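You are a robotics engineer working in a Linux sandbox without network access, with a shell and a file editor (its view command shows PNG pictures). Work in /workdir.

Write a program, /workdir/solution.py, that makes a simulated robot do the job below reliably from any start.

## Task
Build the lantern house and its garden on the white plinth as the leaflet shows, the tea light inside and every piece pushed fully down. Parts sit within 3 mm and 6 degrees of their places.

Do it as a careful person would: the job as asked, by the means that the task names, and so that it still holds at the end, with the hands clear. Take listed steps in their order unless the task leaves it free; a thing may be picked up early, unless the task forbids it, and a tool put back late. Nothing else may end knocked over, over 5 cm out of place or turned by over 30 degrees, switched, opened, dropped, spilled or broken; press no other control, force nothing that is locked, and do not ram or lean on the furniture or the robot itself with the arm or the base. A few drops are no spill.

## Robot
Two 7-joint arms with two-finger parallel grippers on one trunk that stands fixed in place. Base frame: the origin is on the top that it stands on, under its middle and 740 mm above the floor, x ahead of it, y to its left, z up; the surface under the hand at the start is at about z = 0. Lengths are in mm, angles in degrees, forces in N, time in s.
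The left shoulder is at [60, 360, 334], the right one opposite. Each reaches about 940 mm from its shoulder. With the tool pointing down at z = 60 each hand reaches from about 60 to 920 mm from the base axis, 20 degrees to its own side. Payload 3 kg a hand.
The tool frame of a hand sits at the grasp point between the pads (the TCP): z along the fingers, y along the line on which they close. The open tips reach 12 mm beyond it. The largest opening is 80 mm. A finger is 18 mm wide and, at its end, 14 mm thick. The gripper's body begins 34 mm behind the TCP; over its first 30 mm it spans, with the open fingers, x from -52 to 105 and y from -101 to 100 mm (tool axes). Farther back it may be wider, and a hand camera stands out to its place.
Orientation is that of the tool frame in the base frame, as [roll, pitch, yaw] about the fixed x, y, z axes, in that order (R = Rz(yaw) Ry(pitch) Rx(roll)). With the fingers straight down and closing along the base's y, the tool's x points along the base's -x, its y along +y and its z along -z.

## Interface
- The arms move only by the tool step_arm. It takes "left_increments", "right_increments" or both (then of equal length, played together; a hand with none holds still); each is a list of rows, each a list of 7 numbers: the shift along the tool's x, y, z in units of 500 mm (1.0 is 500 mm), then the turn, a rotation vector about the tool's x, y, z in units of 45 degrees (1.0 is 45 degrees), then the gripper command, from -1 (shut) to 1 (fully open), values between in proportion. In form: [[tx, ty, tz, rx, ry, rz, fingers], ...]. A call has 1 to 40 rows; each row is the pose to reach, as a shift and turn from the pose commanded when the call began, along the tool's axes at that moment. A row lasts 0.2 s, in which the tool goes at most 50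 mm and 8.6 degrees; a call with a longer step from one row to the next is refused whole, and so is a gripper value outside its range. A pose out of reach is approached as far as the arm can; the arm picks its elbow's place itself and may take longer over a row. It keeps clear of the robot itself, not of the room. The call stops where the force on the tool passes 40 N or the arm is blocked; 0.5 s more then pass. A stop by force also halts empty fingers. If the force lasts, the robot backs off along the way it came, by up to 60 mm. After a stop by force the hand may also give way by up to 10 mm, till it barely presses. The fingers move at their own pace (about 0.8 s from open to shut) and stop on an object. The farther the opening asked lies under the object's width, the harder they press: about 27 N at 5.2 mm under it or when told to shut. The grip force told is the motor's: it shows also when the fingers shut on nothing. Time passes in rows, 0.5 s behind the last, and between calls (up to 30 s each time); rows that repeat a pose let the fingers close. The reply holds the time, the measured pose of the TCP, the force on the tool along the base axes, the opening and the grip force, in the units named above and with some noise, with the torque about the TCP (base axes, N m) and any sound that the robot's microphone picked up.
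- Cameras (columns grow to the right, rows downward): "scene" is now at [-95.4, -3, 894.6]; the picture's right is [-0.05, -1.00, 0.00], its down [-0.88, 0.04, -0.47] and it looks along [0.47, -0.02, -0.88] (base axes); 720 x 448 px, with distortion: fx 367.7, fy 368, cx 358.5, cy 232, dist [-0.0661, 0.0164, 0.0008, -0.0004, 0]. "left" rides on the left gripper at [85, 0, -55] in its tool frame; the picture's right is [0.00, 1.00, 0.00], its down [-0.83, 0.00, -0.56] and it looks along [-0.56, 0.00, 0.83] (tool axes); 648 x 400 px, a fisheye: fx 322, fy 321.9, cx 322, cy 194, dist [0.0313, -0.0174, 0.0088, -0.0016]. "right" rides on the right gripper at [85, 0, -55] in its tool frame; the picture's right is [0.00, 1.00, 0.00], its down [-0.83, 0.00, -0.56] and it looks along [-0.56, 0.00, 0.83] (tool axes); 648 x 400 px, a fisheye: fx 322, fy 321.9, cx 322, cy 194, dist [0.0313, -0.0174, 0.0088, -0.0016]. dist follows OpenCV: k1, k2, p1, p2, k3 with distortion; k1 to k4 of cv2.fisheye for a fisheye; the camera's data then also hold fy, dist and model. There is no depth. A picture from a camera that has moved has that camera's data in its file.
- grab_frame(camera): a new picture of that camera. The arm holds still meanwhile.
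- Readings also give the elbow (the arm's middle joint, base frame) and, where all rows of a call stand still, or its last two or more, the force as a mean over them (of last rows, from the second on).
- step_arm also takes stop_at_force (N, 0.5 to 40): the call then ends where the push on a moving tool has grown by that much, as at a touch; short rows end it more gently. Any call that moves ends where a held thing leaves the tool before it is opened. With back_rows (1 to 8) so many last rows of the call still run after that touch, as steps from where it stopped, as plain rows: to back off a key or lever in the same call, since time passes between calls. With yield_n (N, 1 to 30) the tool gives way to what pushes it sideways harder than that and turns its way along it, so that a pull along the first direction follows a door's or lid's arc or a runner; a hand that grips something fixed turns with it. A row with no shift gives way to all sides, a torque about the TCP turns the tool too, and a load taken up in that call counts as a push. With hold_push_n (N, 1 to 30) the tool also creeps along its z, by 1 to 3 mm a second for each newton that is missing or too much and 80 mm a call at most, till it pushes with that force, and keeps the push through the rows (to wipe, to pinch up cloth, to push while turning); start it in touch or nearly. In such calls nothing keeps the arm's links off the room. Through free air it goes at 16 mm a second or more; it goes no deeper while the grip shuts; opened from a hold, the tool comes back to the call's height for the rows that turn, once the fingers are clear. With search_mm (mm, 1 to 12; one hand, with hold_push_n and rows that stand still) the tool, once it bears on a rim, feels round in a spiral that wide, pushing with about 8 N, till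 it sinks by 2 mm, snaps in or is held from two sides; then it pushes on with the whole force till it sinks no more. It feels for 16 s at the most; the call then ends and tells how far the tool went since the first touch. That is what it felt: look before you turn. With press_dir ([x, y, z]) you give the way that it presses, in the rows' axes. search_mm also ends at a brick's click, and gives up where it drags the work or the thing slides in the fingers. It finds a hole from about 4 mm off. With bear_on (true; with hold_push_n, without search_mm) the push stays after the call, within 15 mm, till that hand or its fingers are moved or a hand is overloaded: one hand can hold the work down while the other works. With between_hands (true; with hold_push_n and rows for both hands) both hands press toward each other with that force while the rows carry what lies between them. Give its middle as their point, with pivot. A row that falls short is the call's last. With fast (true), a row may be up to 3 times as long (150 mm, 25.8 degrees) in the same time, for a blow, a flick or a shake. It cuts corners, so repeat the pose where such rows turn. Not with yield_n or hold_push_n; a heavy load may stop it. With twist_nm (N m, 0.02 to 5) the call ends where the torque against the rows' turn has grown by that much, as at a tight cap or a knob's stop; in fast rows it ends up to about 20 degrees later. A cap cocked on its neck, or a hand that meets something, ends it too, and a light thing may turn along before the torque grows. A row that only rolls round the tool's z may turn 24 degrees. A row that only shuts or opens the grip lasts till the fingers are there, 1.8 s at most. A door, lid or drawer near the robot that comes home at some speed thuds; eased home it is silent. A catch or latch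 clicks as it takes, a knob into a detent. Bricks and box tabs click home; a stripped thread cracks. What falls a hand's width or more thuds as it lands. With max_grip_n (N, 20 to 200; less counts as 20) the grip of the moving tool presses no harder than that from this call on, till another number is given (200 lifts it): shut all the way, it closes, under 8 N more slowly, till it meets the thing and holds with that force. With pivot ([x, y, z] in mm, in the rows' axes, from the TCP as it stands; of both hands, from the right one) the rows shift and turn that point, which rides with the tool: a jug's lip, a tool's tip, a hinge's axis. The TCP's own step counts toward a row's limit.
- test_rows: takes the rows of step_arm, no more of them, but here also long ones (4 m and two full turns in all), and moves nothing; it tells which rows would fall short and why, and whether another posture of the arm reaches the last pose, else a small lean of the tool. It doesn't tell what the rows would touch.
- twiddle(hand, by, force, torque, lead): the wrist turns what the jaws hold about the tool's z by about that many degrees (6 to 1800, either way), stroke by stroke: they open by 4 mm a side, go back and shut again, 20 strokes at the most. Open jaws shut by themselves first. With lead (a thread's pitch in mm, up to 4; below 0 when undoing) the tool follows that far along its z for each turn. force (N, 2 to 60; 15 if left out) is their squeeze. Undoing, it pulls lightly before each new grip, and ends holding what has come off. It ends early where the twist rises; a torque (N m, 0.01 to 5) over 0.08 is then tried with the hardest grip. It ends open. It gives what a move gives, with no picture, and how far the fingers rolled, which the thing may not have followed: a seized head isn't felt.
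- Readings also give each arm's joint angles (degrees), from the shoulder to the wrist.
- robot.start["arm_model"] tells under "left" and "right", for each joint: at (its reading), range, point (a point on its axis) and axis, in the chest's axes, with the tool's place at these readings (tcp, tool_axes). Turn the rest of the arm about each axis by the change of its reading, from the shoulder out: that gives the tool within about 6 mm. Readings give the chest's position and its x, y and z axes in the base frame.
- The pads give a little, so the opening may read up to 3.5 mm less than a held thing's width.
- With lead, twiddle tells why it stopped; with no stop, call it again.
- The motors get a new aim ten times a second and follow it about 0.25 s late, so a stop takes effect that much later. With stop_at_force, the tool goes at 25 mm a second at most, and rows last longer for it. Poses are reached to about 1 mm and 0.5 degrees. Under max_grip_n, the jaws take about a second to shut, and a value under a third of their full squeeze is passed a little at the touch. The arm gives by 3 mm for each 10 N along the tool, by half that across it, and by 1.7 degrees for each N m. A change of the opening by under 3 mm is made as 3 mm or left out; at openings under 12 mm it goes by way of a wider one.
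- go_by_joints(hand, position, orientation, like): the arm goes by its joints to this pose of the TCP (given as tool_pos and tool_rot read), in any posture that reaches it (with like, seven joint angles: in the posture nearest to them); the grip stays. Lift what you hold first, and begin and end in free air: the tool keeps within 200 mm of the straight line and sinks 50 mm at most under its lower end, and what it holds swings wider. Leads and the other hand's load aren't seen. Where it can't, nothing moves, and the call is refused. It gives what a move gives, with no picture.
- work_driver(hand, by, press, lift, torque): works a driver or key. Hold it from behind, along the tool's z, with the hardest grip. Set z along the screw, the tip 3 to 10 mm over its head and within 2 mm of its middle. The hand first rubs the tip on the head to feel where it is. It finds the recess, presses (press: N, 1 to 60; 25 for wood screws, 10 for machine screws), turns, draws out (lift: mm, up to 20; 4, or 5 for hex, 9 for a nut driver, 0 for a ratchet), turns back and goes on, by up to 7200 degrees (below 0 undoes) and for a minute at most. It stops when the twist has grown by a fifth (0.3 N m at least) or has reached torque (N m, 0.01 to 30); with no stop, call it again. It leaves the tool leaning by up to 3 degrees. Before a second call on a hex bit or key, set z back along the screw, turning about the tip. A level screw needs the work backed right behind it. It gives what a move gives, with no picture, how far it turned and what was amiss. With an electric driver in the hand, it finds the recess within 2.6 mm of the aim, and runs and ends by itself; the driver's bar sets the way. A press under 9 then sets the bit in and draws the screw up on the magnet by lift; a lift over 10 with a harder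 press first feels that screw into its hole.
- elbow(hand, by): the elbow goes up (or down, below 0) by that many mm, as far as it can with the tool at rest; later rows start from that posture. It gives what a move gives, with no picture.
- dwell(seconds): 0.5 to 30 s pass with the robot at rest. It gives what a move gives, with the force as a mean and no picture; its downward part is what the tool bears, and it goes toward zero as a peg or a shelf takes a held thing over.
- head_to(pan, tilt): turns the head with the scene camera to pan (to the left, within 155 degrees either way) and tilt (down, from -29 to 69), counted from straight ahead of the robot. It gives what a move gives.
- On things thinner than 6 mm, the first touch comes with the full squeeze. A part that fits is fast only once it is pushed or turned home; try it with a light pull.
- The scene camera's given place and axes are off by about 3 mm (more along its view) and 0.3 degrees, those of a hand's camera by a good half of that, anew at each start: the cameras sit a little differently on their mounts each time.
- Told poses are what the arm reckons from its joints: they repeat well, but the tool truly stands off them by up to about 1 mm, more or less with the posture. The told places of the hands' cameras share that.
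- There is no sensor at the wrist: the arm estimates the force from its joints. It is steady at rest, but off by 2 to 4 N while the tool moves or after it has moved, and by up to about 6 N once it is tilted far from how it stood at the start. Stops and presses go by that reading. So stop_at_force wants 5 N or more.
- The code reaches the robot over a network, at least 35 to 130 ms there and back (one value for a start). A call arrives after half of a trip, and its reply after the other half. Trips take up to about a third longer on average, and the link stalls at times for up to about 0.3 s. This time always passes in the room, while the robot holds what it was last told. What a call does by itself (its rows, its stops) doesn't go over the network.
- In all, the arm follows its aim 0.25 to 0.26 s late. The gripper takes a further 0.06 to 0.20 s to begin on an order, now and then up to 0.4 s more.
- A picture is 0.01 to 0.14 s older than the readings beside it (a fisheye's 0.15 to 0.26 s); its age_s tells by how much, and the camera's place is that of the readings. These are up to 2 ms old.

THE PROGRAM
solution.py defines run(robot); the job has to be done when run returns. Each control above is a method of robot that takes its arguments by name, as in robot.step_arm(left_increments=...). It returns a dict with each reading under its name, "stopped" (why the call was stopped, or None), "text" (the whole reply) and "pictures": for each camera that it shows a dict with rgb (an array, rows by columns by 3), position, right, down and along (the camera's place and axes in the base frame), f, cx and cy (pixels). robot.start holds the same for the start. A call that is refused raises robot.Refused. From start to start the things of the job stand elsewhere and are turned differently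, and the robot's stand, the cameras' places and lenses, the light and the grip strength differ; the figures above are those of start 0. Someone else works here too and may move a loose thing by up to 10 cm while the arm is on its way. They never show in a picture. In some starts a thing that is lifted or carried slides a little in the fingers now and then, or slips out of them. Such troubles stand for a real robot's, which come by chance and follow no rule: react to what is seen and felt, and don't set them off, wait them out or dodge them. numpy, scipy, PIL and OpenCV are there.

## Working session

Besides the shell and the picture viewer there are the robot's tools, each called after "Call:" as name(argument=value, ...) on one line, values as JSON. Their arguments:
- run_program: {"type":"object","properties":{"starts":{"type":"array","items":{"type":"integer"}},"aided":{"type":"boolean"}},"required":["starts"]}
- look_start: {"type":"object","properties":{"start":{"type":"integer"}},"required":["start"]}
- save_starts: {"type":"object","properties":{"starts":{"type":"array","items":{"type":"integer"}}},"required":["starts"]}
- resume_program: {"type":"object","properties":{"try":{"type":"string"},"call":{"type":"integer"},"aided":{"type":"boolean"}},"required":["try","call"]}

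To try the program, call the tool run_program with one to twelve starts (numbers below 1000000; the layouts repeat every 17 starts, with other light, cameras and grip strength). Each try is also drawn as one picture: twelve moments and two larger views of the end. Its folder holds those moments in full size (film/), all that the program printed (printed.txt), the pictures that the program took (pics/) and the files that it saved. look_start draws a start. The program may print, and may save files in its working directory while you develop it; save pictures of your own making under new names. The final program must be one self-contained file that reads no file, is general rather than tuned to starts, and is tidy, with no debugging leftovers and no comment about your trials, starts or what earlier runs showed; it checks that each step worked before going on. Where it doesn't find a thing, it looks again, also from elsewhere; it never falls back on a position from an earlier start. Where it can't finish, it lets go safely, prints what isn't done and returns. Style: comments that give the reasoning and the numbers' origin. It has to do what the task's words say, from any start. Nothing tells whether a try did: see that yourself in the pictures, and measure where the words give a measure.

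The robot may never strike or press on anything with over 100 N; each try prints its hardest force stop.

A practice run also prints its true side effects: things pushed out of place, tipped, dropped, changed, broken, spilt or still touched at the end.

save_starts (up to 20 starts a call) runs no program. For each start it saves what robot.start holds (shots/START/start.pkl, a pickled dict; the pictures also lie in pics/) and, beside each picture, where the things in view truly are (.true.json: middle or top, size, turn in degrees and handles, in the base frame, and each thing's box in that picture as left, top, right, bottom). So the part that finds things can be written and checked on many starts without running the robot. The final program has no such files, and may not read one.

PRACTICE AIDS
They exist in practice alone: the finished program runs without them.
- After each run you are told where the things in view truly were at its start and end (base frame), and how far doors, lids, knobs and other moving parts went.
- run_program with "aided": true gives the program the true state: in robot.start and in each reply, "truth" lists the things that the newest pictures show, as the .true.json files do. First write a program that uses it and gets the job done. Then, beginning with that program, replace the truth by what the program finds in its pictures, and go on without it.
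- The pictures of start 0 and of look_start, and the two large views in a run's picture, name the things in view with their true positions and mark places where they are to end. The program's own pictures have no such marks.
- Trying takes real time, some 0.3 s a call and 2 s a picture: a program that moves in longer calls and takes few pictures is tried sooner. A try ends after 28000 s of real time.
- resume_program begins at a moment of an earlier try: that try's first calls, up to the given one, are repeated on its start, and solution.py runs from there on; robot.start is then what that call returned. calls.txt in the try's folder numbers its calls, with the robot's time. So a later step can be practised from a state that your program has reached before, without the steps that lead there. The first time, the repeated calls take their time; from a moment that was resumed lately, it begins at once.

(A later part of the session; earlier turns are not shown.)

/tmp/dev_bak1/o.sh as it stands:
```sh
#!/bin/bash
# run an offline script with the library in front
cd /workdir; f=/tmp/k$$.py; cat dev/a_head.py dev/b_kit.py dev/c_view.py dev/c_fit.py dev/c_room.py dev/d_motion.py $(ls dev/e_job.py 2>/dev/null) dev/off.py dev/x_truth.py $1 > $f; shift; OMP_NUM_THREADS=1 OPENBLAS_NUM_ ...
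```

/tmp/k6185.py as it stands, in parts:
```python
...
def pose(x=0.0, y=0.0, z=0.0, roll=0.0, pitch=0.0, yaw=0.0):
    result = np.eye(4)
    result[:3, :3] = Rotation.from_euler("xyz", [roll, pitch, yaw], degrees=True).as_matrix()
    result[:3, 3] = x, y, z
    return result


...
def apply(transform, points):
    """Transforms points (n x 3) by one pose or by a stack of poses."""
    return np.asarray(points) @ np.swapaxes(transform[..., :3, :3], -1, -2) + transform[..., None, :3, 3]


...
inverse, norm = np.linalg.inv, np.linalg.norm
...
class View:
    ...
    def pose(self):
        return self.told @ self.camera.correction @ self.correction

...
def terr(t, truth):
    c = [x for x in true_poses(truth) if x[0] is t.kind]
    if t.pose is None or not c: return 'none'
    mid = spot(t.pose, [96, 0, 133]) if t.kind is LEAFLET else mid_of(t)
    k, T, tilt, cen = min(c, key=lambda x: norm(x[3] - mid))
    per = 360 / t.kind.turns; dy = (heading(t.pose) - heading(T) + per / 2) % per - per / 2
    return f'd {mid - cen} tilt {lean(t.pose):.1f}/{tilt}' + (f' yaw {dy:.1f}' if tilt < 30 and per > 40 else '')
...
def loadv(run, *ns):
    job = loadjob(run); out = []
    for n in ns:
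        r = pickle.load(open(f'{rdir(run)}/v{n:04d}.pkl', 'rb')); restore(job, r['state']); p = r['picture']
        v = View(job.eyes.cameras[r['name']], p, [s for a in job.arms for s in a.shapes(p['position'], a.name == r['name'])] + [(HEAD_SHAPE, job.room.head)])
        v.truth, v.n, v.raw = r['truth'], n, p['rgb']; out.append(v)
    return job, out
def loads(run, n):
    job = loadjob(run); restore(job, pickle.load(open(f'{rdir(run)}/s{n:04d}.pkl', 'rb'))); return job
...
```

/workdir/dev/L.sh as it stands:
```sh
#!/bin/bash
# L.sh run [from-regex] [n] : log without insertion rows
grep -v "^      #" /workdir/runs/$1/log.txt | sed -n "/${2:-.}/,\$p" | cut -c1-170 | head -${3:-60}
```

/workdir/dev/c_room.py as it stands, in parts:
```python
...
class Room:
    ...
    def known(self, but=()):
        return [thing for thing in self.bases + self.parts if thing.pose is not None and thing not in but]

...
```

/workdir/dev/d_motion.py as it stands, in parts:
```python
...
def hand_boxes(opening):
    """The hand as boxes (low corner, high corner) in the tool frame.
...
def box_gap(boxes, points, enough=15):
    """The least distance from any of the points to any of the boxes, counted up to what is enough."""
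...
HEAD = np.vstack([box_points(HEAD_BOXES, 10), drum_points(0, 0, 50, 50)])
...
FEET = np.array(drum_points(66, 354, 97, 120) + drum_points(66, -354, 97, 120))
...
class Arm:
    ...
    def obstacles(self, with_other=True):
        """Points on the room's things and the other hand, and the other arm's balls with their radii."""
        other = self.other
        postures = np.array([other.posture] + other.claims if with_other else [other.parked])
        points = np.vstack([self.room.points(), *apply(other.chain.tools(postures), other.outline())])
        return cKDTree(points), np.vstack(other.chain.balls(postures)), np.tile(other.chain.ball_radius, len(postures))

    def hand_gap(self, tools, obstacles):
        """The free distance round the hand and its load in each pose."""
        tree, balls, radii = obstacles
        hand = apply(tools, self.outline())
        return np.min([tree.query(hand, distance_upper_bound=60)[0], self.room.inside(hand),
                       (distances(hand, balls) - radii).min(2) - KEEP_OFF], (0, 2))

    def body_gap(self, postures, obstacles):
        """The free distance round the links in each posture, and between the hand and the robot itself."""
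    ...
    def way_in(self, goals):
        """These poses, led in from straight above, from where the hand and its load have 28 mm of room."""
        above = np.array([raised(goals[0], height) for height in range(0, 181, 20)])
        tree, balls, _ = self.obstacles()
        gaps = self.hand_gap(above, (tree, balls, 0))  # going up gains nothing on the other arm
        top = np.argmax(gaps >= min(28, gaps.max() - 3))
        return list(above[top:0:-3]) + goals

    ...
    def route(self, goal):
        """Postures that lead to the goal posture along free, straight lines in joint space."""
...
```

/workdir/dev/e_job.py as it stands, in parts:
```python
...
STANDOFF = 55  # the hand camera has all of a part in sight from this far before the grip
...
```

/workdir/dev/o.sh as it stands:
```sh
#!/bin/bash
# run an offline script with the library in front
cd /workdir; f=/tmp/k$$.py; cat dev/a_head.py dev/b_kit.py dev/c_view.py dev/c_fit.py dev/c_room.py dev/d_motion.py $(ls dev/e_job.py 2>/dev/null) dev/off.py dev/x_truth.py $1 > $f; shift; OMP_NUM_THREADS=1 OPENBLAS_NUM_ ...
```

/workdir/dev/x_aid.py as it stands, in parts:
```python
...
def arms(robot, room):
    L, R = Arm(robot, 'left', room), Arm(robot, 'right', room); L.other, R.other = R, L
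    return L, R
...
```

```bash
cd /workdir; sed -n 52,110p runs/031_start44/log.txt | cut -c1-190; echo; sed -n 10,24p runs/031_start45/log.txt | cut -c1-190
```

```text
  confirm window gable [147, 148] True [s0.92 c0.82 g0.75 e0.83] [ 0.1  0.1 -0.1 -0.   0.   0.2] 0.2 TRUE d [-0.   0.3  0. ] tilt 0 dyaw -0.2
== #149 side wall t=286.2 cpu=73
  locate house parts board [157] False [s0.38 c0.96 g0.92 e0.47] [331.  200.3   9.9] yaw 0 lean 0 TRUE d [ 1.   0.3 -0.1] tilt 0 dyaw 0.2 [4.8 4.8] 0.2s
  locate side wall [157] True [s0.87 c0.89 g0.31 e0.66] [0.2 1.4 0.1 0.  0.  0. ] 1.5 TRUE d [-0.7  0.5 -0.2] tilt 0 dyaw 0.1
  plan 6.7 ('right', 4, 24, 0, 2) 5.2s
  locate side wall [157, 164] True [s0.88 c0.87 g0.29 e0.68] [-0.   0.5  0.4  0.  -0.  -0.1] 0.6 TRUE d [-1.3  1.1 -0. ] tilt 0 dyaw -0.1
  #167 take w 3.6 [s0.77 c0.87 g0.18 e0.75]
  hold side wall [175, 176] [s0.77 c0.89 g0.49 e0.88] [-0.9  0.  -0.   0.2 -0.6  0.1] w 3.6 TRUE d [-1.5  0.7 -0.3] tilt 0 dyaw 0.4
      #177 {} [  0.5   0.1 -82.8   0.1   0.    0.2] f [-0.7 -0.2  0.1] t 337.2
      #178 {} [  1.3   0.  -70.8   0.1  -0.1  -0.3] f [-0.5 -0.3  0.1] t 338.4
      #179 {'stop_a': 6} [ 0.1  0.  -0.8  0.  -0.1  0.2] f [-1.8  0.4 -0.2] t 342.7
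    #180 step_arm ['stopped in row 3 (right hand): the force on the tool passed its limit at 74 N (the readings are from after the']
      #180 {'hold_p': 12} [ 0.5 -0.8  0.4 -0.7 -0.2  0.2] f [-1.6 -2.5 -0.2] t 344.1
      #181 {} [-0.  -0.1 -4.2 -0.5 -0.2  0.2] f [-1.2 -1.2 -1.5] t 345.3
  confirm side wall [185, 186] True [s0.79 c0.52 g0.41 e0.69] [-0.1 -0.3  0.  -0.   0.   0.1] 0.3 TRUE d [-0.5 -0.2 -0. ] tilt 0 dyaw -0.3
== #187 side wall t=353.6 cpu=85
  locate side wall [194] True [s0.89 c0.95 g0.17 e0.92] [ 0.1  0.9  0.1 -0.   0.  -0.1] 0.9 TRUE d [-0.7  0.7 -0. ] tilt 0 dyaw -0.1
  plan 3.6 ('right', 4, 24, 0, 2) 2.7s
  locate side wall [194, 201] True [s0.90 c0.94 g0.18 e0.87] [-0.1  0.4  0.3 -0.   0.  -0.1] 0.5 TRUE d [-1.6  1.3 -0. ] tilt 0 dyaw -0.1
  #204 take w 3.6 [s0.75 c0.87 g0.14 e0.76]
  hold side wall [211, 212] [s0.81 c0.90 g0.69 e0.91] [ 1.9  0.6  3.7  0.  -0.4  0.1] w 3.6 TRUE d [-0.8  0.7  0.3] tilt 0 dyaw -0.3
      #213 {} [  0.7   0.  -82.1   0.4  -0.3   0.3] f [-0.8 -0.9 -0.3] t 400.7
      #214 {} [  0.4   0.1 -71.6  -0.2   0.1  -0.2] f [-1.7 -1.3  0. ] t 401.9
    #215 step_arm ['stopped in row 18 (right hand): the force on the tool changed by as much as was asked; the commanded pose now ']
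      #215 {'stop_a': 6} [-0.   0.1 -0.1 -0.2  0.1 -0.2] f [-0.4 -0.4  0.2] t 406.4
      #216 {'hold_p': 12} [-0.5  0.5  0.7 -0.1  0.  -0.1] f [-4.3 -1.5 14.6] t 408.6
      #217 {} [-0.6  0.1  0.7 -0.1  0.  -0.1] f [-3.  -2.   5.4] t 409.8
  confirm side wall [221, 222] True [s0.84 c0.89 g0.76 e0.76] [ 0.5 -0.1 -0.  -0.   0.   0. ] 0.5 TRUE d [-0.6  1.1  0. ] tilt 0 dyaw -0.4
== #223 roof t=417.8 cpu=92
  locate* roof [230, 233] True [s0.93 c0.90 g0.85 e0.80] [ 388.8 -360.7   40.1] yaw 180 lean 0 TRUE d [-1.2 -0.7 -1. ] tilt 0 dyaw -0.2 [6.1 5.4 4.8] 2.2s
  locate roof [230, 233] True [s0.93 c0.90 g0.86 e0.81] [ 388.7 -360.7   39.9] yaw 180 lean 0 TRUE d [-1.3 -0.7 -1.2] tilt 0 dyaw -0.2 [6.2] 0.1s
  plan 3.9 ('left', 4, 24, 15, 2) 1.8s
  locate roof [230, 233, 240] True [s0.97 c0.93 g0.88 e0.86] [ 389.8 -359.4   40.8] yaw 180 lean 0 TRUE d [-0.2  0.6 -0.3] tilt 0 dyaw -0.1 [6.6] 0.2s
  #243 take w 3.1 [s0.96 c1.00 g0.94 e0.96]
    #246 go_by_joints ['stopped (left hand): the held thing left the tool; the commanded pose is now the measured one']
Trying again, as the left arm did not arrive (stopped (left hand): the held thing left the tool; the commanded pose is now the measured one).
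== #246 roof t=464.8 cpu=101
  locate* roof [252, 255] True [s0.93 c0.90 g0.83 e0.86] [ 271.4 -350.1   41. ] yaw -177 lean 0 TRUE d [-1.6 -0.1 -0.1] tilt 0 dyaw 0.3 [6.  6.  2.7] 1.7s
  locate* roof [258, 261] True [s0.89 c0.87 g0.82 e0.78] [ 271.3 -350.5   39.6] yaw -177 lean 0 TRUE d [-1.7 -0.5 -1.5] tilt 0 dyaw 0.3 [5.9 5.8 3.9] 1.5s
  locate roof [258, 261] True [s0.89 c0.88 g0.83 e0.78] [ 271.2 -350.5   39.5] yaw -177 lean 0 TRUE d [-1.8 -0.5 -1.6] tilt 0 dyaw 0.3 [5.9] 0.1s
  ALARM snowman [264] TRUE d [20.7 74.5 20.3] tilt 94
  locate* snowman [267, 270] False [s0.08 c0.89 g0.12 e0.60] [ 199.3 -137.4   32.7] yaw -6 lean 85 TRUE d [-80.7 226.6  11.7] tilt 94 [3.4 3.  2.7] 5.9s
  locate* snowman [274, 278] False [s0.03 c0.47 g0.45 e0.62] [ 247.3 -107.5   30.6] yaw -30 lean 97 TRUE d [-32.7 256.5   9.6] tilt 94 [3.4 3.2 3.2] 6.9s
  locate* snowman [281, 284] False [s0.12 c0.54 g0.16 e0.48] [ 504.6 -517.9   16.1] yaw -16 lean 84 TRUE d [ 224.6 -153.9   -4.9] tilt 94 [2.6 2.5 2.5] 5.7s
  locate* snowman [287] False [s0.88 c0.67 g0.59 e0.28] [ 18.4 285.7  13.3] yaw -9 lean 98 TRUE d [-261.6  649.7   -7.7] tilt 94 [3.1 2.2 1.9] 1.2s
  locate* snowman [290, 293] False [s0.95 c0.73 g0.57 e0.17] [ 637.7 -305.    15.5] yaw 169 lean 79 TRUE d [357.7  59.   -5.5] tilt 94 [2.8 2.6 2.5] 5.5s
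  locate* snowman [296, 299] False [s0.91 c0.80 g0.62 e0.19] [ 543.5 -323.5   81.7] yaw -169 lean 59 TRUE d [263.5  40.5  60.7] tilt 94 [2.7 2.7 2.7] 4.9s
  locate* snowman [302, 305] False [s0.75 c0.86 g0.26 e0.35] [ 503.  -305.9   14.7] yaw 158 lean 76 TRUE d [223.   58.1  -6.3] tilt 94 [2.8 2.7 2.7] 5.6s
  locate* snowman [308, 311] False [s0.46 c0.96 g0.02 e0.41] [ 237.6 -342.2   32.6] yaw -15 lean 110 TRUE d [-42.4  21.8  11.6] tilt 94 [2.7 2.5 2. ] 6.1s
  locate* snowman [314, 317] True [s0.39 c0.99 g0.03 e0.62] [ 239.6 -359.2   33.7] yaw 9 lean 108 TRUE d [-40.4   4.8  12.7] tilt 94 [3.6 3.3 3.1] 6.3s
  locate snowman [314, 317] True [s0.37 c1.00 g0.00 e0.60] [ 239.5 -359.5   33.6] yaw 10 lean 108 TRUE d [-40.5   4.5  12.6] tilt 94 [3.5 3.1] 0.3s
  confirm side wall [320, 323, 326, 329] True [s0.89 c0.66 g0.59 e0.75] [-0.2  0.1 -0.  -0.   0.   0. ] 0.2 TRUE d [-0.3  0.5  0. ] tilt 0 dyaw -0.4
  confirm side wall [320, 323, 326, 329] True [s0.92 c0.78 g0.69 e0.81] [ 0.5 -0.1  0.1 -0.   0.   0. ] 0.5 TRUE d [-0.6  0.3  0.1] tilt 0 dyaw -0.4
  confirm door gable [320, 323, 326, 329] True [s0.72 c0.77 g0.69 e0.74] [-0.1 -0.1 -0.1 -0.  -0.  -0.4] 0.1 TRUE d [-0.6  0.3 -0. ] tilt 0 dyaw 0.2
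  confirm window gable [320, 323, 326, 329] True [s0.82 c0.79 g0.70 e0.77] [-0.1  0.  -0.1 -0.  -0.  -0.4] 0.2 TRUE d [-0.5  0.8 -0. ] tilt 0 dyaw 0.2
  confirm tea light [320, 323, 326, 329] True [s0.91 c0.81 g0.24 e0.82] [-0.5  0.4 -0.  -0.  -0.   0.1] 0.7 TRUE d [-0.2 -0.1  0. ] tilt 0
  locate* roof [332, 335] True [s0.93 c0.89 g0.79 e0.76] [ 272.1 -348.7   40.5] yaw -177 lean 0 TRUE d [-0.9  1.3 -0.6] tilt 0 dyaw 0.3 [5.8 5.8 3. ] 1.4s
  locate roof [332, 335] True [s0.94 c0.89 g0.80 e0.76] [ 272.1 -348.6   40.4] yaw -177 lean 0 TRUE d [-0.9  1.4 -0.7] tilt 0 dyaw 0.3 [5.8] 0.1s
  plan 3.8 ('left', 4, 24, 15, 2) 0.8s

== #28 tea light t=50.5 cpu=14
  aim left True 5.6s
  aim left True 4.8s
  locate* tea light [34, 37] True [s0.93 c0.83 g0.70 e0.92] [198.6 241.7  19.1] yaw -5 lean 0 TRUE d [ 0.6 -0.3  0.1] tilt 0 [6.2 3.4 3.3] 2.1s
  locate tea light [34, 37] True [s0.93 c0.82 g0.68 e0.93] [198.6 241.9  18.8] yaw -9 lean 1 TRUE d [ 0.6 -0.1 -0.2] tilt 0 [6.3] 0.1s
  plan 5.6 ('right', 38, 58, 7, 2) 4.4s
  locate tea light [34, 37, 45] True [s0.93 c0.83 g0.71 e0.91] [198.4 242.1  18.6] yaw -2 lean 1 TRUE d [ 0.4  0.1 -0.4] tilt 0 [6.3] 0.2s
    #47 step_arm ['stopped in row 8 (right hand): the force on the tool passed its limit at 40 N (the readings are from after the']
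  #48 take w 35.8 [s0.93 c0.79 g0.70 e0.88]
  hold tea light [56, 57] [s0.95 c0.78 g0.13 e0.80] [ 0.3 -0.2 -1.2 -0.4  0.6  0.3] w 35.8 TRUE d [ 0.  -0.3  0.2] tilt 0
      #58 {} [ -2.   -0.1 -18.    0.1  -0.2   0.2] f [-0.6 -0.2  0.1] t 127.3
      #59 {} [-1.3 -0.  -7.4 -0.1 -0.2 -0.3] f [-1.3  0.  -0.8] t 128.5
      #60 {'stop_a': 6} [-0.3 -0.3 -0.6  0.3  0.3  0.1] f [-0.8 -1.3  1.6] t 129.7
      #61 {'hold_p': 12} [-0.1 -0.7 -0.4  0.2  0.2  0. ] f [-2.6 -0.5 10.2] t 132.0
      #62 {} [ 0.3 -0.6 -0.2  0.2  0.2  0. ] f [-1.4  0.3  5. ] t 133.2
```

```bash
cd /workdir; cat > /tmp/t.py <<'E'
job,(v,)=loadv('031_start45',45); R=job.arms[1]; room=job.room; t=room.parts[-1]; tool=R.tool@pose(z=STANDOFF); print(tool,R.posture)
for name,pts in [('feet',FEET),('head',HEAD)]+[(x.name,apply(x.pose,x.shape.dense)) for x in room.known()]:
    g=[box_gap(hand_boxes(58)[i:i+1],apply(inverse(tool),pts)) for i in range(9)]
    if min(g)<15: print(name,np.array(g),terr(next((x for x in room.known() if x.name==name),t),v.truth))
job=loads('031_start48',544); job=job[0] if isinstance(job,tuple) else job
L=job.arms[0]; print(L.posture,L.tool,job.arms[1].posture, L.width); ob=L.obstacles(); print(L.hand_gap(L.tool[None],ob),L.body_gap(L.posture[None],ob), L.chain.low,L.chain.high, len(L.way_in([L.tool])))
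E
dev/o.sh /tmp/t.py; dev/L.sh 031_start48 "== #5.*picket" 16; sed -n 530,546p runs/031_start48/calls.txt | tr '\n' ';'
```

```text
[[  0.35  -0.94  -0.04 198.7 ]
 [ -0.93  -0.35   0.11 242.  ]
 [ -0.11  -0.    -0.99  19.55]
 [  0.     0.     0.     1.  ]] [ 61.9  32.9  14.  117.   -8.7  25.9 -29.5]
house parts board [15.  0. 15. 15. 15. 15. 15. 15. 15.] d [-0.64 -0.65 -0.  ] tilt 0.0/0 yaw -0.1
side wall [15.   15.   15.   15.    3.65 15.   15.   15.   15.  ] d [-0.75 -0.51 -0.  ] tilt 0.0/0 yaw -0.1
tea light [10.03 10.18 15.   15.   15.   15.   15.   15.   15.  ] d [ 0.65 -0.06 -0.2 ] tilt 0.6/0
[  9.5  27.1  64.7 138.9 -58.7  38.2 -75.2] [[   0.95   -0.27    0.16  174.4 ]
 [  -0.27   -0.96   -0.05 -110.7 ]
 [   0.17    0.     -0.99  121.2 ]
 [   0.      0.      0.      1.  ]] [  28.6    2.7    5.   142.5   20.3   67.  -159.6] 13.2
[29.7] [35.81] [-164.  -99. -164.    6. -164.  -33. -209.] [164.  99. 164. 174. 164. 179. 119.] 1
== #504 picket fence t=927.4 cpu=184
  locate picket fence [511] True [s0.80 c0.89 g0.37 e0.79] [ 0.1  0.7  0.   0.  -0.   0.2] 0.7 TRUE d [-0.  -0.8 -0.1] tilt 0 dyaw -0.2
  plan 10.0 ('left', 4, 24, 10, 2) 4.9s
  locate picket fence [511, 519] True [s0.80 c0.84 g0.36 e0.78] [-0.1  0.3  0.3 -0.   0.   0.1] 0.5 TRUE d [-0.4  0.6 -0.1] tilt 0 dyaw -0.1
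  #522 take w 3.4 [s0.42 c0.54 g0.19 e0.74]
  hold picket fence [532, 533] [s0.67 c0.60 g0.45 e0.84] [-0.6  0.8 -0.1  0.3  0.4  0.1] w 3.4 TRUE d [-0.3  0.2 -0.3] tilt 0 dyaw -0.1
  confirm picket fence [542, 543] None [s0.58 c0.18 g-0.12 e0.84] [ 0.2 -0.  -0.  -0.   0.  -0.1] 0.2 TRUE d [-0.8  0.2 -0. ] tilt 0 dyaw -0.1
Trying again, as the left arm finds no free way.
== #544 snowman t=1001.4 cpu=202
Trying again, as the left arm finds no free way.
== #544 snowman t=1001.4 cpu=207
Trying again, as the left arm finds no free way.
== #544 snowman t=1001.4 cpu=212
Trying again, as the left arm finds no free way.
== #544 snowman t=1001.4 cpu=216
Trying again, as the left arm finds no free way.
530 988.1 s dwell;531 988.2 s grab_frame;532 988.3 s grab_frame;533 989.6 s step_arm;534 990.8 s step_arm;535 992.1 s step_arm;536 994.3 s step_arm;537 995.5 s step_arm;538 996.8 s step_arm;539 998.8 s step_arm;540 999.8 s dwell;541 999.9 s grab_frame;542 1000.0 s grab_frame;543 1001.4 s step_arm;544 1036.0 s go_by_joints;
```

```bash
cd /workdir; grep -B8 -A3 "no free way" runs/031_start43/log.txt | grep -v "^      #\|  pass" | cut -c1-170; cat > /tmp/t.py <<'E'
job=loads('031_start44',783); job=job[0] if isinstance(job,tuple) else job
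R=job.arms[1]; print(R.posture,R.tool,job.arms[0].posture); ob=R.obstacles(); print(R.hand_gap(R.tool[None],ob),R.body_gap(R.posture[None],ob), len(R.way_in([R.tool])))
for i in range(8):
    t0=time.time()
    try: w=R.route(R.parked); print(np.array(w).round(),time.time()-t0)
    except Trouble as e: print(e,time.time()-t0)
E
dev/o.sh /tmp/t.py
```

```text
    #555 step_arm ['stopped in row 4 (right hand): the force on the tool changed by as much as was asked; the commanded pose now l']
  confirm picket fence [563, 564] None [s0.54 c0.30 g0.05 e0.90] [-0.4  0.1 -0.1 -0.  -0.   0.3] 0.4 TRUE d [-1.  -2.   0.1] tilt 0 dyaw -0.2
Trying again, as the right arm finds no free way.
== #565 snowman t=1018.1 cpu=212
  locate* snowman [574, 577] True [s0.92 c0.73 g0.35 e0.80] [ 293.6 -213.2   21.4] yaw -57 lean 94 TRUE d [-0.4 -0.2  0.4] tilt 94 [4.7 4.6 4.6] 2.7s
  locate snowman [574, 577] True [s0.93 c0.72 g0.33 e0.81] [ 293.6 -213.1   21.5] yaw -55 lean 94 TRUE d [-0.4 -0.1  0.5] tilt 94 [4.6] 0.2s
[-13.2 -76.8  85.2 173.3  73.8  88.9 -39. ] [[  -0.8    -0.56   -0.21  206.1 ]
 [  -0.54    0.83   -0.15 -210.1 ]
 [   0.26   -0.01   -0.97  121.  ]
 [   0.      0.      0.      1.  ]] [ -9.7 -40.9  -7.5 145.7  -5.   74.8   1. ]
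[29.89] [2.79] 1
the right arm finds no free way 6.9629292488098145
the right arm finds no free way 7.210601329803467
[[-10. -77.  89. 173.  66.  78. -44.]
 [ -5. -84.  81. 170.  33.  78. -29.]
 [ 22. -28.  38. 163. -67.  25.   4.]
 [-10. -41.  -8. 146.  -5.  75.   1.]] 3.599802255630493
the right arm finds no free way 7.16585111618042
the right arm finds no free way 7.340357303619385
[[ -9. -78.  91. 173.  70.  87. -37.]
 [ -7. -57.  83. 169.   4.  44. -97.]
 [ -3. -18.  -5. 150. -18.  78.   2.]
 [-10. -41.  -8. 146.  -5.  75.   1.]] 5.354416847229004
[[-14. -76.  83. 173.  68.  89. -39.]
 [-16. -68.  73. 173.  58.  91. -40.]
 [-10. -41.  -8. 146.  -5.  75.   1.]] 4.09381103515625
[[ -0. -92. 108. 169.  38.  62. -41.]
 [ -1. -45.  82. 168.  -8.  69. -53.]
 [-10. -41.  -8. 146.  -5.  75.   1.]] 6.893690347671509
```

```bash
cd /workdir; grep -n "plinth" runs/031_start47/log.txt | cut -c1-170 | head; sed -n '/== #[0-9]* pale/,/== #[0-9]* picket/p' runs/031_start47/log.txt | grep -v "  pass\|confirm .*True" | cut -c1-200 | head -110
```

```text
1:  locate* plinth [7] True [s0.96 c0.93 g0.80 e0.95] [ 242.6 -109.7   11. ] yaw -173 lean 0 TRUE d [-3.4  2.3 -0. ] tilt 0 dyaw 0.1 [7.6 6.  6. ] 0.9s
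331:  ALARM plinth [681] TRUE d [ 10.4 -43.    0.1] tilt 0 dyaw 15.5
332:  locate* plinth [681] True [s0.57 c0.95 g0.82 e0.98] [234.8 -68.9  11. ] yaw 172 lean 0 TRUE d [-0.2  1.1 -0. ] tilt 0 dyaw 0.1 [6.6 6.6 5.7] 1.2s
== #444 pale fir half t=841.8 cpu=189
  locate pale fir half [451] True [s0.92 c0.88 g0.76 e0.92] [ 0.1  0.6  0.1  0.  -0.   0.4] 0.6 TRUE d [-0.5 -0.5 -0.1] tilt 0 dyaw 0.2
  plan 26.0 ('right', 32, 52, 15, 2) 3.4s
  locate pale fir half [451, 456] True [s0.91 c0.88 g0.77 e0.82] [ 0.1  1.   0.1  0.  -0.   1.7] 1.0 TRUE d [-1.2 -0.4 -0. ] tilt 0 dyaw 1.5
  #459 take w 30.4 [s0.90 c0.88 g0.76 e0.76]
  hold pale fir half [467, 468] [s0.98 c0.93 g0.33 e0.83] [ 2.5  1.6  0.3  0.5 -0.4  3.4] w 30.4 TRUE d [-1.8 -1.2  0.8] tilt 58
  #471 take w 26.6 [s0.90 c0.88 g0.76 e0.76]
  hold pale fir half [482, 483] [s0.99 c0.68 g0.07 e0.79] [-0.5 -0.3 -0.3 -0.1  0.2 -0.2] w 26.6 TRUE d [-1.3 -0.9  0.9] tilt 37
  #486 take w 30.4 [s0.90 c0.88 g0.76 e0.76]
    #491 REFUSED go_by_joints: it found no way there; nothing moved
REFUSED right [  39.8  -19.2   20.8  158.2  131.3   19.9 -136.1] [  13.9  -18.8   35.5  161.2 -117.7  -13.6 -135.2] [ -9.9 -40.8  -7.3 145.7  -5.   74.8   0.8]
    #493 REFUSED go_by_joints: it found no way there; nothing moved
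REFUSED right [  28.2  -18.8   26.1  160.     3.8    2.8 -133.4] [  13.9  -18.8   35.5  161.2 -117.7  -13.6 -135.2] [ -9.9 -40.8  -7.3 145.7  -5.   74.8   0.7]
    #495 REFUSED go_by_joints: it found no way there; nothing moved
REFUSED right [  21.6  -18.8   30.5  161.1  -54.1   -5.6 -136.9] [  13.9  -18.8   35.5  161.2 -117.7  -13.6 -135.2] [ -9.9 -40.8  -7.3 145.7  -5.   74.8   0.7]
  hold pale fir half [502, 503] [s0.98 c0.88 g0.57 e0.82] [ 0.4  0.8  1.   0.8 -0.  -0.1] w 30.4 TRUE d [ 0.1  1.1 -0.2] tilt 1 dyaw -0.0
      #504 {} [-21.5   1.2 -78.9  -0.2   0.1  -0.2] f [-0.4  0.4  0.7] t 936.0
      #505 {} [-18.7   1.  -66.2  -0.    0.    0.2] f [ 0.9  0.1 -0.4] t 937.3
    #506 step_arm ["right hand out of reach, approached as far as the arm can: row 2 (row 2: the arm would meet the robot's body; "]
      #506 {'stop_a': 6} [-17.5   1.  -62.3  -0.    0.    0.2] f [ 1.1  0.7 -0.4] t 938.3
    #507 step_arm ["right hand out of reach, approached as far as the arm can: row 6 (row 6: the arm would meet the robot's body; "]
      #507 {'hold_p': 5} [-15.5   1.2 -55.   -0.    0.    0.2] f [ 1.1  0.9 -0.2] t 940.0
    #508 step_arm ["right hand out of reach, approached as far as the arm can: row 1 (row 1: the arm would meet the robot's body; "]
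      #508 {'stop_a': 6} [-15.1   1.3 -54.1  -0.    0.    0.2] f [ 1.1  1.3 -0.8] t 940.8
    #509 step_arm ["right hand out of reach, approached as far as the arm can: row 1 (row 1: the arm would meet the robot's body; "]
      #509 {'hold_p': 5} [-15.    1.3 -54.1  -0.    0.    0.2] f [ 1.2  1.2 -1. ] t 941.5
    #510 step_arm ["right hand out of reach, approached as far as the arm can: row 1, 2, 3 (row 1: the arm would meet the robot's "]
      #510 {'hold_p': 10, 'search': 3} [-13.9   1.3 -49.4  -0.    0.    0.2] f [ 1.5  1.2 -0.9] t 954.1
    #511 step_arm ["right hand out of reach, approached as far as the arm can: row 1 (row 1: the arm would meet the robot's body; "]
      #511 {'hold_p': 5} [-13.9   1.3 -49.4  -0.    0.    0.2] f [ 1.3  1.1 -1. ] t 954.8
      #512 {} [-15.2   1.3 -53.2  -0.    0.    0.2] f [ 1.4  0.9 -0.7] t 955.8
      #513 {} [-16.1   0.4 -52.9  -0.    0.    0.2] f [0.7 1.3 0.2] t 956.5
    #514 step_arm ["right hand out of reach, approached as far as the arm can: row 1 (row 1: the arm would meet the robot's body; "]
      #514 {'stop_a': 6} [-16.    0.3 -52.9  -0.    0.    0.2] f [0.8 1.4 0.1] t 957.3
    #515 step_arm ["right hand out of reach, approached as far as the arm can: row 3 (row 3: the arm would meet the robot's body; "]
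      #515 {'hold_p': 5} [-15.    0.4 -49.7  -0.    0.    0.2] f [ 1.8  0.4 -0.7] t 958.4
    #516 step_arm ["right hand out of reach, approached as far as the arm can: row 1 (row 1: the arm would meet the robot's body; "]
      #516 {'stop_a': 6} [-15.    0.4 -49.8  -0.    0.    0.2] f [ 1.7  0.3 -0.8] t 959.2
    #517 step_arm ["right hand out of reach, approached as far as the arm can: row 1 (row 1: the arm would meet the robot's body; "]
      #517 {'hold_p': 5} [-14.6   0.4 -48.8  -0.    0.    0.2] f [ 0.8  0.  -0.8] t 960.0
      #518 {} [-16.    0.6 -52.6  -0.    0.    0.2] f [ 0.2 -1.  -0.2] t 961.1
      #519 {} [-13.    0.9 -53.3  -0.2   0.   -0.3] f [ 0.2 -0.7  0.1] t 962.1
    #520 step_arm ["right hand out of reach, approached as far as the arm can: row 2 (row 2: the arm would meet the robot's body; "]
      #520 {'stop_a': 6} [-12.9   1.  -52.4  -0.2   0.   -0.3] f [ 0.7 -0.3  0.7] t 963.0
    #521 step_arm ["right hand out of reach, approached as far as the arm can: row 2 (row 2: the arm would meet the robot's body; "]
      #521 {'hold_p': 5} [-12.6   1.  -51.   -0.2   0.   -0.3] f [1.3 0.2 0.1] t 964.0
    #522 step_arm ["right hand out of reach, approached as far as the arm can: row 1 (row 1: the arm would meet the robot's body; "]
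      #522 {'stop_a': 6} [-12.4   1.  -51.   -0.2   0.   -0.3] f [ 1.4  0.1 -0.1] t 964.7
    #523 step_arm ["right hand out of reach, approached as far as the arm can: row 1 (row 1: the arm would meet the robot's body; "]
      #523 {'hold_p': 5} [-12.2   0.8 -50.   -0.2   0.   -0.3] f [1.  0.5 0. ] t 965.5
      #524 {} [-13.1   0.7 -54.3  -0.2   0.   -0.3] f [ 1.4 -0.6 -0.3] t 966.4
      #525 {} [-14.5   0.5 -54.   -0.    0.    0.2] f [ 1.2 -1.2  0.7] t 967.2
  hold pale fir half [528, 529] [s0.99 c0.89 g0.57 e0.84] [-0.1 -0.4 -0.1  0.1  0.1 -0.1] w 30.4 TRUE d [-0.1  0.6 -0. ] tilt 0 dyaw -0.0
      #530 {} [-21.6   0.7 -77.8   0.    0.1   0.1] f [ 1.3 -0.6 -0.4] t 972.3
      #531 {} [-18.7   1.2 -67.   -0.1   0.1  -0.4] f [ 1.7  0.2 -0.5] t 973.8
    #532 step_arm ["right hand out of reach, approached as far as the arm can: row 3 (row 3: the arm would meet the robot's body; "]
      #532 {'stop_a': 6} [-17.1   1.1 -59.1  -0.1   0.1  -0.4] f [1.7 0.1 0.3] t 975.3
    #533 step_arm ["right hand out of reach, approached as far as the arm can: row 1 (row 1: the arm would meet the robot's body; "]
      #533 {'hold_p': 5} [-17.1   1.1 -59.1  -0.1   0.1  -0.4] f [2.  0.1 0.4] t 976.0
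    #534 step_arm ["right hand out of reach, approached as far as the arm can: row 1, 2, 3 (row 1: the arm would meet the robot's "]
      #534 {'hold_p': 10, 'search': 3} [-13.6   2.1 -47.1  -0.2   0.   -0.4] f [ 1.4 -0.1  0.7] t 988.6
    #535 step_arm ["right hand out of reach, approached as far as the arm can: row 1 (row 1: the arm would meet the robot's body; "]
      #535 {'hold_p': 5} [-13.6   2.1 -47.1  -0.2   0.   -0.4] f [ 1.4 -0.3  0.3] t 989.4
      #536 {} [-13.8   0.4 -49.5   0.    0.   -0.4] f [ 1.2  0.8 -0.1] t 990.5
      #537 {} [-15.    1.2 -50.    0.2  -0.    0.2] f [ 0.8  1.5 -0.5] t 991.2
    #538 step_arm ["stopped in row 1 (right hand): the arm was blocked (arm near the robot's body); the commanded pose is now the "]
      #538 {'stop_a': 6} [-15.1   1.4 -50.1   0.1  -0.    0.1] f [ 0.5  1.2 -0.5] t 991.9
    #539 step_arm ["stopped in row 2 (right hand): the arm was blocked (arm near the robot's body); the commanded pose is now the "]
      #539 {'hold_p': 5} [-14.9   1.8 -49.1   0.1  -0.    0.1] f [ 0.9  1.5 -0.9] t 992.8
      #540 {} [-16.3   1.6 -53.6   0.1  -0.    0.1] f [ 1.   0.3 -1.6] t 994.0
    #541 step_arm ["stopped in row 2 (right hand): the arm was blocked (arm near the robot's body); the commanded pose is now the "]
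      #541 {} [-16.1   1.8 -53.4  -0.    0.2   0.2] f [ 2.  -0.8 -0.2] t 995.2
    #542 step_arm ["right hand out of reach, approached as far as the arm can: row 2 (row 2: the arm would meet the robot's body; "]
      #542 {'stop_a': 6} [-15.3   1.7 -51.5  -0.    0.2   0.2] f [ 1.4 -0.2 -0.3] t 996.2
    #543 step_arm ["right hand out of reach, approached as far as the arm can: row 3 (row 3: the arm would meet the robot's body; "]
      #543 {'hold_p': 5} [-14.1   1.4 -48.4   0.    0.2   0.3] f [ 1.  -0.2 -0.6] t 997.3
    #544 step_arm ["right hand out of reach, approached as far as the arm can: row 1 (row 1: the arm would meet the robot's body; "]
      #544 {'stop_a': 6} [-13.7   1.5 -47.2  -0.    0.2   0.2] f [ 1.1  0.2 -0.2] t 998.1
    #545 step_arm ["right hand out of reach, approached as far as the arm can: row 1 (row 1: the arm would meet the robot's body; "]
      #545 {'hold_p': 5} [-13.8   1.5 -47.3  -0.    0.2   0.2] f [ 1.1  0.1 -0.2] t 998.8
      #546 {} [-14.8   1.6 -51.   -0.    0.2   0.2] f [-0.1  0.2  0.2] t 999.8
      #547 {} [-14.7   1.5 -50.9  -0.    0.2   0.2] f [0.  0.1 0.2] t 1000.5
Trying again, as the pale fir half does not go in.
== #548 pale fir half t=1003.3 cpu=200
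    #551 REFUSED go_by_joints: it found no way there; nothing moved
REFUSED right [  14.6  -27.9   32.3  158.7 -107.    -2.2 -110.3] [  2.5 -34.3  12.4 152.1 -56.1  36.4 -54.6] [ -9.7 -40.7  -7.5 145.5  -4.8  75.    0.8]
    #552 REFUSED go_by_joints: it found no way there; nothing moved
REFUSED right [  14.6  -27.9   32.3  158.7 -107.    -2.2 -110.3] [  8.6 -31.1  22.3 155.4 -81.5  17.1 -82.5] [ -9.7 -40.7  -7.5 145.5  -4.8  75.    0.8]
  locate side wall [561, 564, 567, 570] False [s0.15 c0.52 g0.27 e0.64] [ 208.  -138.4   46.1] yaw -83 lean 0 TRUE d [-1.   0.6  0.1] tilt 0 dyaw -0.2 [3.3 3.2] 0.5s
  confirm side wall [561, 564, 567, 570] None [s0.15 c0.50 g0.22 e0.61] [ 0.   0.3  0.   0.   0.  -0.1] 0.3 TRUE d [-1.4 -0.  -0. ] tilt 0 dyaw 0.0
  confirm side wall [561, 564, 567, 570] None [s0.22 c0.73 g0.54 e0.84] [ 0.4 -0.   0.   0.   0.  -0.1] 0.4 TRUE d [78.   9.7 -0.1] tilt 0 dyaw 0.0
  locate tea light [561, 564, 567, 570] False [s0.00 c0.00 g0.00 e0.00] [ 247.3 -134.2   37. ] yaw -0 lean 0 TRUE d [-2.7 -0.2 -0. ] tilt 0 [0. 0.] 0.6s
  confirm tea light [561, 564, 567, 570] None [s0.00 c0.00 g0.00 e0.00] [ 0.  0.  0. -0.  0. -0.] 0.0 TRUE d [-2.7 -0.2 -0. ] tilt 0
    #571 REFUSED go_by_joints: it found no way there; nothing moved
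REFUSED right [-10.2 -40.7  -7.1 145.6  -4.6  75.    0.6] [  13.   -36.5   18.6  164.9   81.1   58.4 -100.7] [ 65.1   0.2   8.3 132.9   8.8  46.8  87.3]
    #573 REFUSED go_by_joints: it found no way there; nothing moved
REFUSED right [  2.9 -38.7   4.5 155.6  37.7  65.9 -49.4] [  13.   -36.5   18.6  164.9   81.1   58.4 -100.7] [ 65.1   0.2   8.3 132.9   8.8  46.8  87.3]
    #575 REFUSED go_by_joints: it found no way there; nothing moved
REFUSED right [  9.4 -37.6  10.4 160.4  58.8  61.4 -74.4] [  13.   -36.5   18.6  164.9   81.1   58.4 -100.7] [ 65.1   0.2   8.4 132.9   8.8  46.8  87.3]
    #576 REFUSED go_by_joints: it found no way there; nothing moved
REFUSED right [  9.4 -37.6  10.4 160.4  58.8  61.4 -74.4] [ 11.2 -37.   14.5 162.7  70.   59.9 -87.6] [ 65.1   0.2   8.4 132.9   8.8  46.8  87.3]
    #577 step_arm ['right hand out of reach, approached as far as the arm can: row 8 (row 8: the arm would meet the other arm; sho']
Trying again, as the right arm did not arrive (out of reach).
== #577 pale fir half t=1051.1 cpu=212
    #578 step_arm ['left hand out of reach, approached as far as the arm can: row 7 (row 7: the arm would meet the other arm; shor']
  hold pale fir half [589, 590] [s0.98 c0.76 g0.16 e0.82] [-0.6  1.4  0.1 -0.2 -0.4  0. ] w 30.4 TRUE d [-1.  -0.4 -0.2] tilt 38
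  #593 take w 26.6 [s0.90 c0.88 g0.76 e0.76]
  hold pale fir half [603, 604] [s0.99 c0.67 g0.05 e0.77] [-1.4  0.4  0.7  0.1 -0.7 -0.1] w 26.6 TRUE d [ 0.  -1.9  0.2] tilt 38
  #607 take w 30.4 [s0.90 c0.88 g0.76 e0.76]
Trying again, as there is no free way for the hand.
```

```bash
cd /workdir; sed -n '296,345p' runs/031_start47/log.txt | grep -v "  pass\|confirm .*True" | cut -c1-190; grep -n "  pass" runs/031_start47/log.txt | sed -n 1,30p | cut -c1-90
```

```text
Trying again, as there is no free way for the hand.
== #611 pale fir half t=1113.2 cpu=218
  hold pale fir half [621, 622] [s0.97 c0.88 g0.28 e0.80] [ 0.1  1.8  0.2 -0.  -0.2 -0.3] w 30.4 TRUE d [-1.3  0.1 -0.3] tilt 38
  #625 take w 26.6 [s0.90 c0.88 g0.76 e0.76]
  hold pale fir half [636, 637] [s1.00 c0.93 g0.32 e0.73] [-1.3 -0.1  1.2 -0.  -0.3 -0.4] w 26.6 TRUE d [-0.6 -1.9 -0. ] tilt 40
  #640 take w 30.4 [s0.90 c0.88 g0.76 e0.76]
    #647 REFUSED go_by_joints: it found no way there; nothing moved
REFUSED right [  -0.2  -32.7   38.7  157.1  -79.6   16.1 -123. ] [  16.4  -25.9   54.9  162.4 -163.   -27.  -132. ] [ -9.5 -40.8  -7.6 145.6  -5.1  74.9   1. ]
  hold pale fir half [653, 654] [s0.99 c0.89 g0.58 e0.80] [-0.2  0.5  1.   0.4 -0.2 -0.1] w 30.4 TRUE d [-0.2 -0.1  0.8] tilt 0 dyaw -0.0
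      #655 {} [-20.6   1.1 -78.4   0.2   0.3   0. ] f [ 1.7 -1.1  0.5] t 1186.2
      #656 {} [-17.3   0.2 -66.5   0.3  -0.2   0. ] f [ 0.4  0.6 -0.4] t 1187.6
    #657 step_arm ["right hand out of reach, approached as far as the arm can: row 3 (row 3: the arm would meet the robot's body; "]
      #657 {'stop_a': 6} [-15.7   0.2 -58.7   0.3  -0.2   0. ] f [1.6 0.4 0.7] t 1189.1
    #658 step_arm ["right hand out of reach, approached as far as the arm can: row 5 (row 5: the arm would meet the robot's body; "]
      #658 {'hold_p': 5} [-14.6  -0.2 -53.5   0.3  -0.2   0. ] f [ 1.8  0.7 -0.4] t 1190.6
    #659 step_arm ["right hand out of reach, approached as far as the arm can: row 1 (row 1: the arm would meet the robot's body; "]
      #659 {'stop_a': 6} [-14.2  -0.3 -52.5   0.3  -0.2   0. ] f [ 1.6  0.6 -0.4] t 1191.4
    #660 step_arm ["right hand out of reach, approached as far as the arm can: row 1 (row 1: the arm would meet the robot's body; "]
      #660 {'hold_p': 5} [-14.2  -0.3 -52.6   0.3  -0.2   0. ] f [ 1.8  0.5 -0.2] t 1192.1
    #661 step_arm ["right hand out of reach, approached as far as the arm can: row 1, 2, 3 (row 1: the arm would meet the robot's ", "stopped in row 3 (right hand): the arm was blocked (arm 
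      #661 {'hold_p': 10, 'search': 3} [-11.6   0.1 -41.5   0.3  -0.2   0. ] f [ 2.4 -0.7  0.3] t 1195.6
      #662 {'hold_p': 5} [ -9.    0.9 -31.2   0.2  -0.3   0.1] f [ 2.5 -1.1 -0.4] t 1198.0
    #663 step_arm ['stopped in row 6 (right hand): the arm was blocked; the commanded pose is now the measured one']
      #663 {'stop_a': 6} [ -4.6   0.1 -17.2   0.1  -0.2   0.1] f [1.4 0.1 0.4] t 1199.7
      #664 {'hold_p': 5} [ -2.5  -1.7 -10.    0.3  -0.2   0. ] f [0.3 0.3 0.5] t 1201.9
      #665 {'stop_a': 6} [ 0.1 -1.3 -0.5  0.3 -0.2  0. ] f [ 0.2 -0.2 -0.1] t 1203.0
      #666 {'hold_p': 12} [ 0.3 -0.9  0.3  0.3 -0.2  0. ] f [ 0.   0.8 15.7] t 1205.2
      #667 {} [ 0.4 -1.9  0.2  0.2 -0.2  0. ] f [ 1.6  0.6 -0.6] t 1206.3
    #669 step_arm ["right hand out of reach, approached as far as the arm can: row 2 (row 2: the arm would meet the robot's body; "]
== #673 pale fir half t=1213.3 cpu=225
    #674 step_arm ["right hand out of reach, approached as far as the arm can: row 1 (row 1: the arm would meet the robot's body; "]
  ALARM plinth [681] TRUE d [ 10.4 -43.    0.1] tilt 0 dyaw 15.5
  locate* plinth [681] True [s0.57 c0.95 g0.82 e0.98] [234.8 -68.9  11. ] yaw 172 lean 0 TRUE d [-0.2  1.1 -0. ] tilt 0 dyaw 0.1 [6.6 6.6 5.7] 1.2s
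  locate pale fir half [684] True [s0.92 c0.89 g0.84 e0.91] [ 0.8 -0.9  0.  -0.   0.  -0.7] 1.2 TRUE d [-0.1 -0.3 -0. ] tilt 0 dyaw -0.7
  plan 4.1 ('right', 32, 52, 0, 2) 1.5s
  locate pale fir half [684, 689] True [s0.93 c0.90 g0.86 e0.93] [ 0.3 -0.3  0.1 -0.   0.   0. ] 0.5 TRUE d [-0.8 -0.5  0. ] tilt 0 dyaw -0.0
  #692 take w 30.4 [s0.93 c0.92 g0.87 e0.94]
  hold pale fir half [700, 701] [s0.96 c0.88 g0.73 e0.74] [-2.5  0.1 -0.2 -0.4  0.4 -0.3] w 30.4 TRUE d [-1.2  0.5 -0.1] tilt 0 dyaw 0.4
      #702 {} [ -0.2  -0.3 -81.6  -0.4  -0.1   0.2] f [ 1.4 -2.   0. ] t 1259.3
      #703 {} [ -0.8  -0.3 -69.    0.2  -0.2   0.2] f [ 1.5 -0.7  0.1] t 1260.6
    #704 step_arm ['stopped in row 18 (right hand): the force on the tool changed by as much as was asked; the commanded pose now ']
      #704 {'stop_a': 6} [ 0.2 -0.3 -0.2  0.2  0.2 -0.3] f [ 0.9 -0.2  1. ] t 1265.2
      #705 {'hold_p': 12} [ 0.6 -0.8  0.  -0.   0.2 -0.1] f [-0.2 -2.3 15.4] t 1267.3
      #706 {} [-0.2 -0.5 -0.1 -0.   0.1 -0.2] f [0.5 0.7 0.9] t 1268.5
== #712 picket fence t=1276.8 cpu=236
163:  pass inf None 0.0s
164:  pass inf None 0.0s
165:  pass inf None 0.0s
166:  pass inf None 0.0s
167:  pass inf None 0.0s
168:  pass inf None 0.0s
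169:  pass inf None 0.0s
170:  pass inf None 0.0s
171:  pass inf None 0.0s
172:  pass inf None 0.0s
173:  pass inf None 0.0s
174:  pass inf None 0.0s
178:  pass inf None 0.0s
179:  pass 29.9 ('left', array([ 320., -160.,  300.]), 28, 90) 0.1s
182:  pass 30.9 ('right', array([320.,  80., 170.]), 32, 15) 0.1s
275:  pass inf None 0.0s
276:  pass 31.9 ('left', array([320., -80., 300.]), 28, 90) 0.3s
289:  pass inf None 0.0s
290:  pass 31.0 ('left', array([ 390., -160.,  170.]), 28, 90) 0.5s
293:  pass 29.7 ('right', array([390.,  80., 230.]), 32, 15) 0.1s
298:  pass inf None 0.0s
299:  pass 31.0 ('left', array([390., -80., 170.]), 28, 90) 0.1s
302:  pass 30.7 ('right', array([ 320., -160.,  300.]), 32, 15) 0.1s
```

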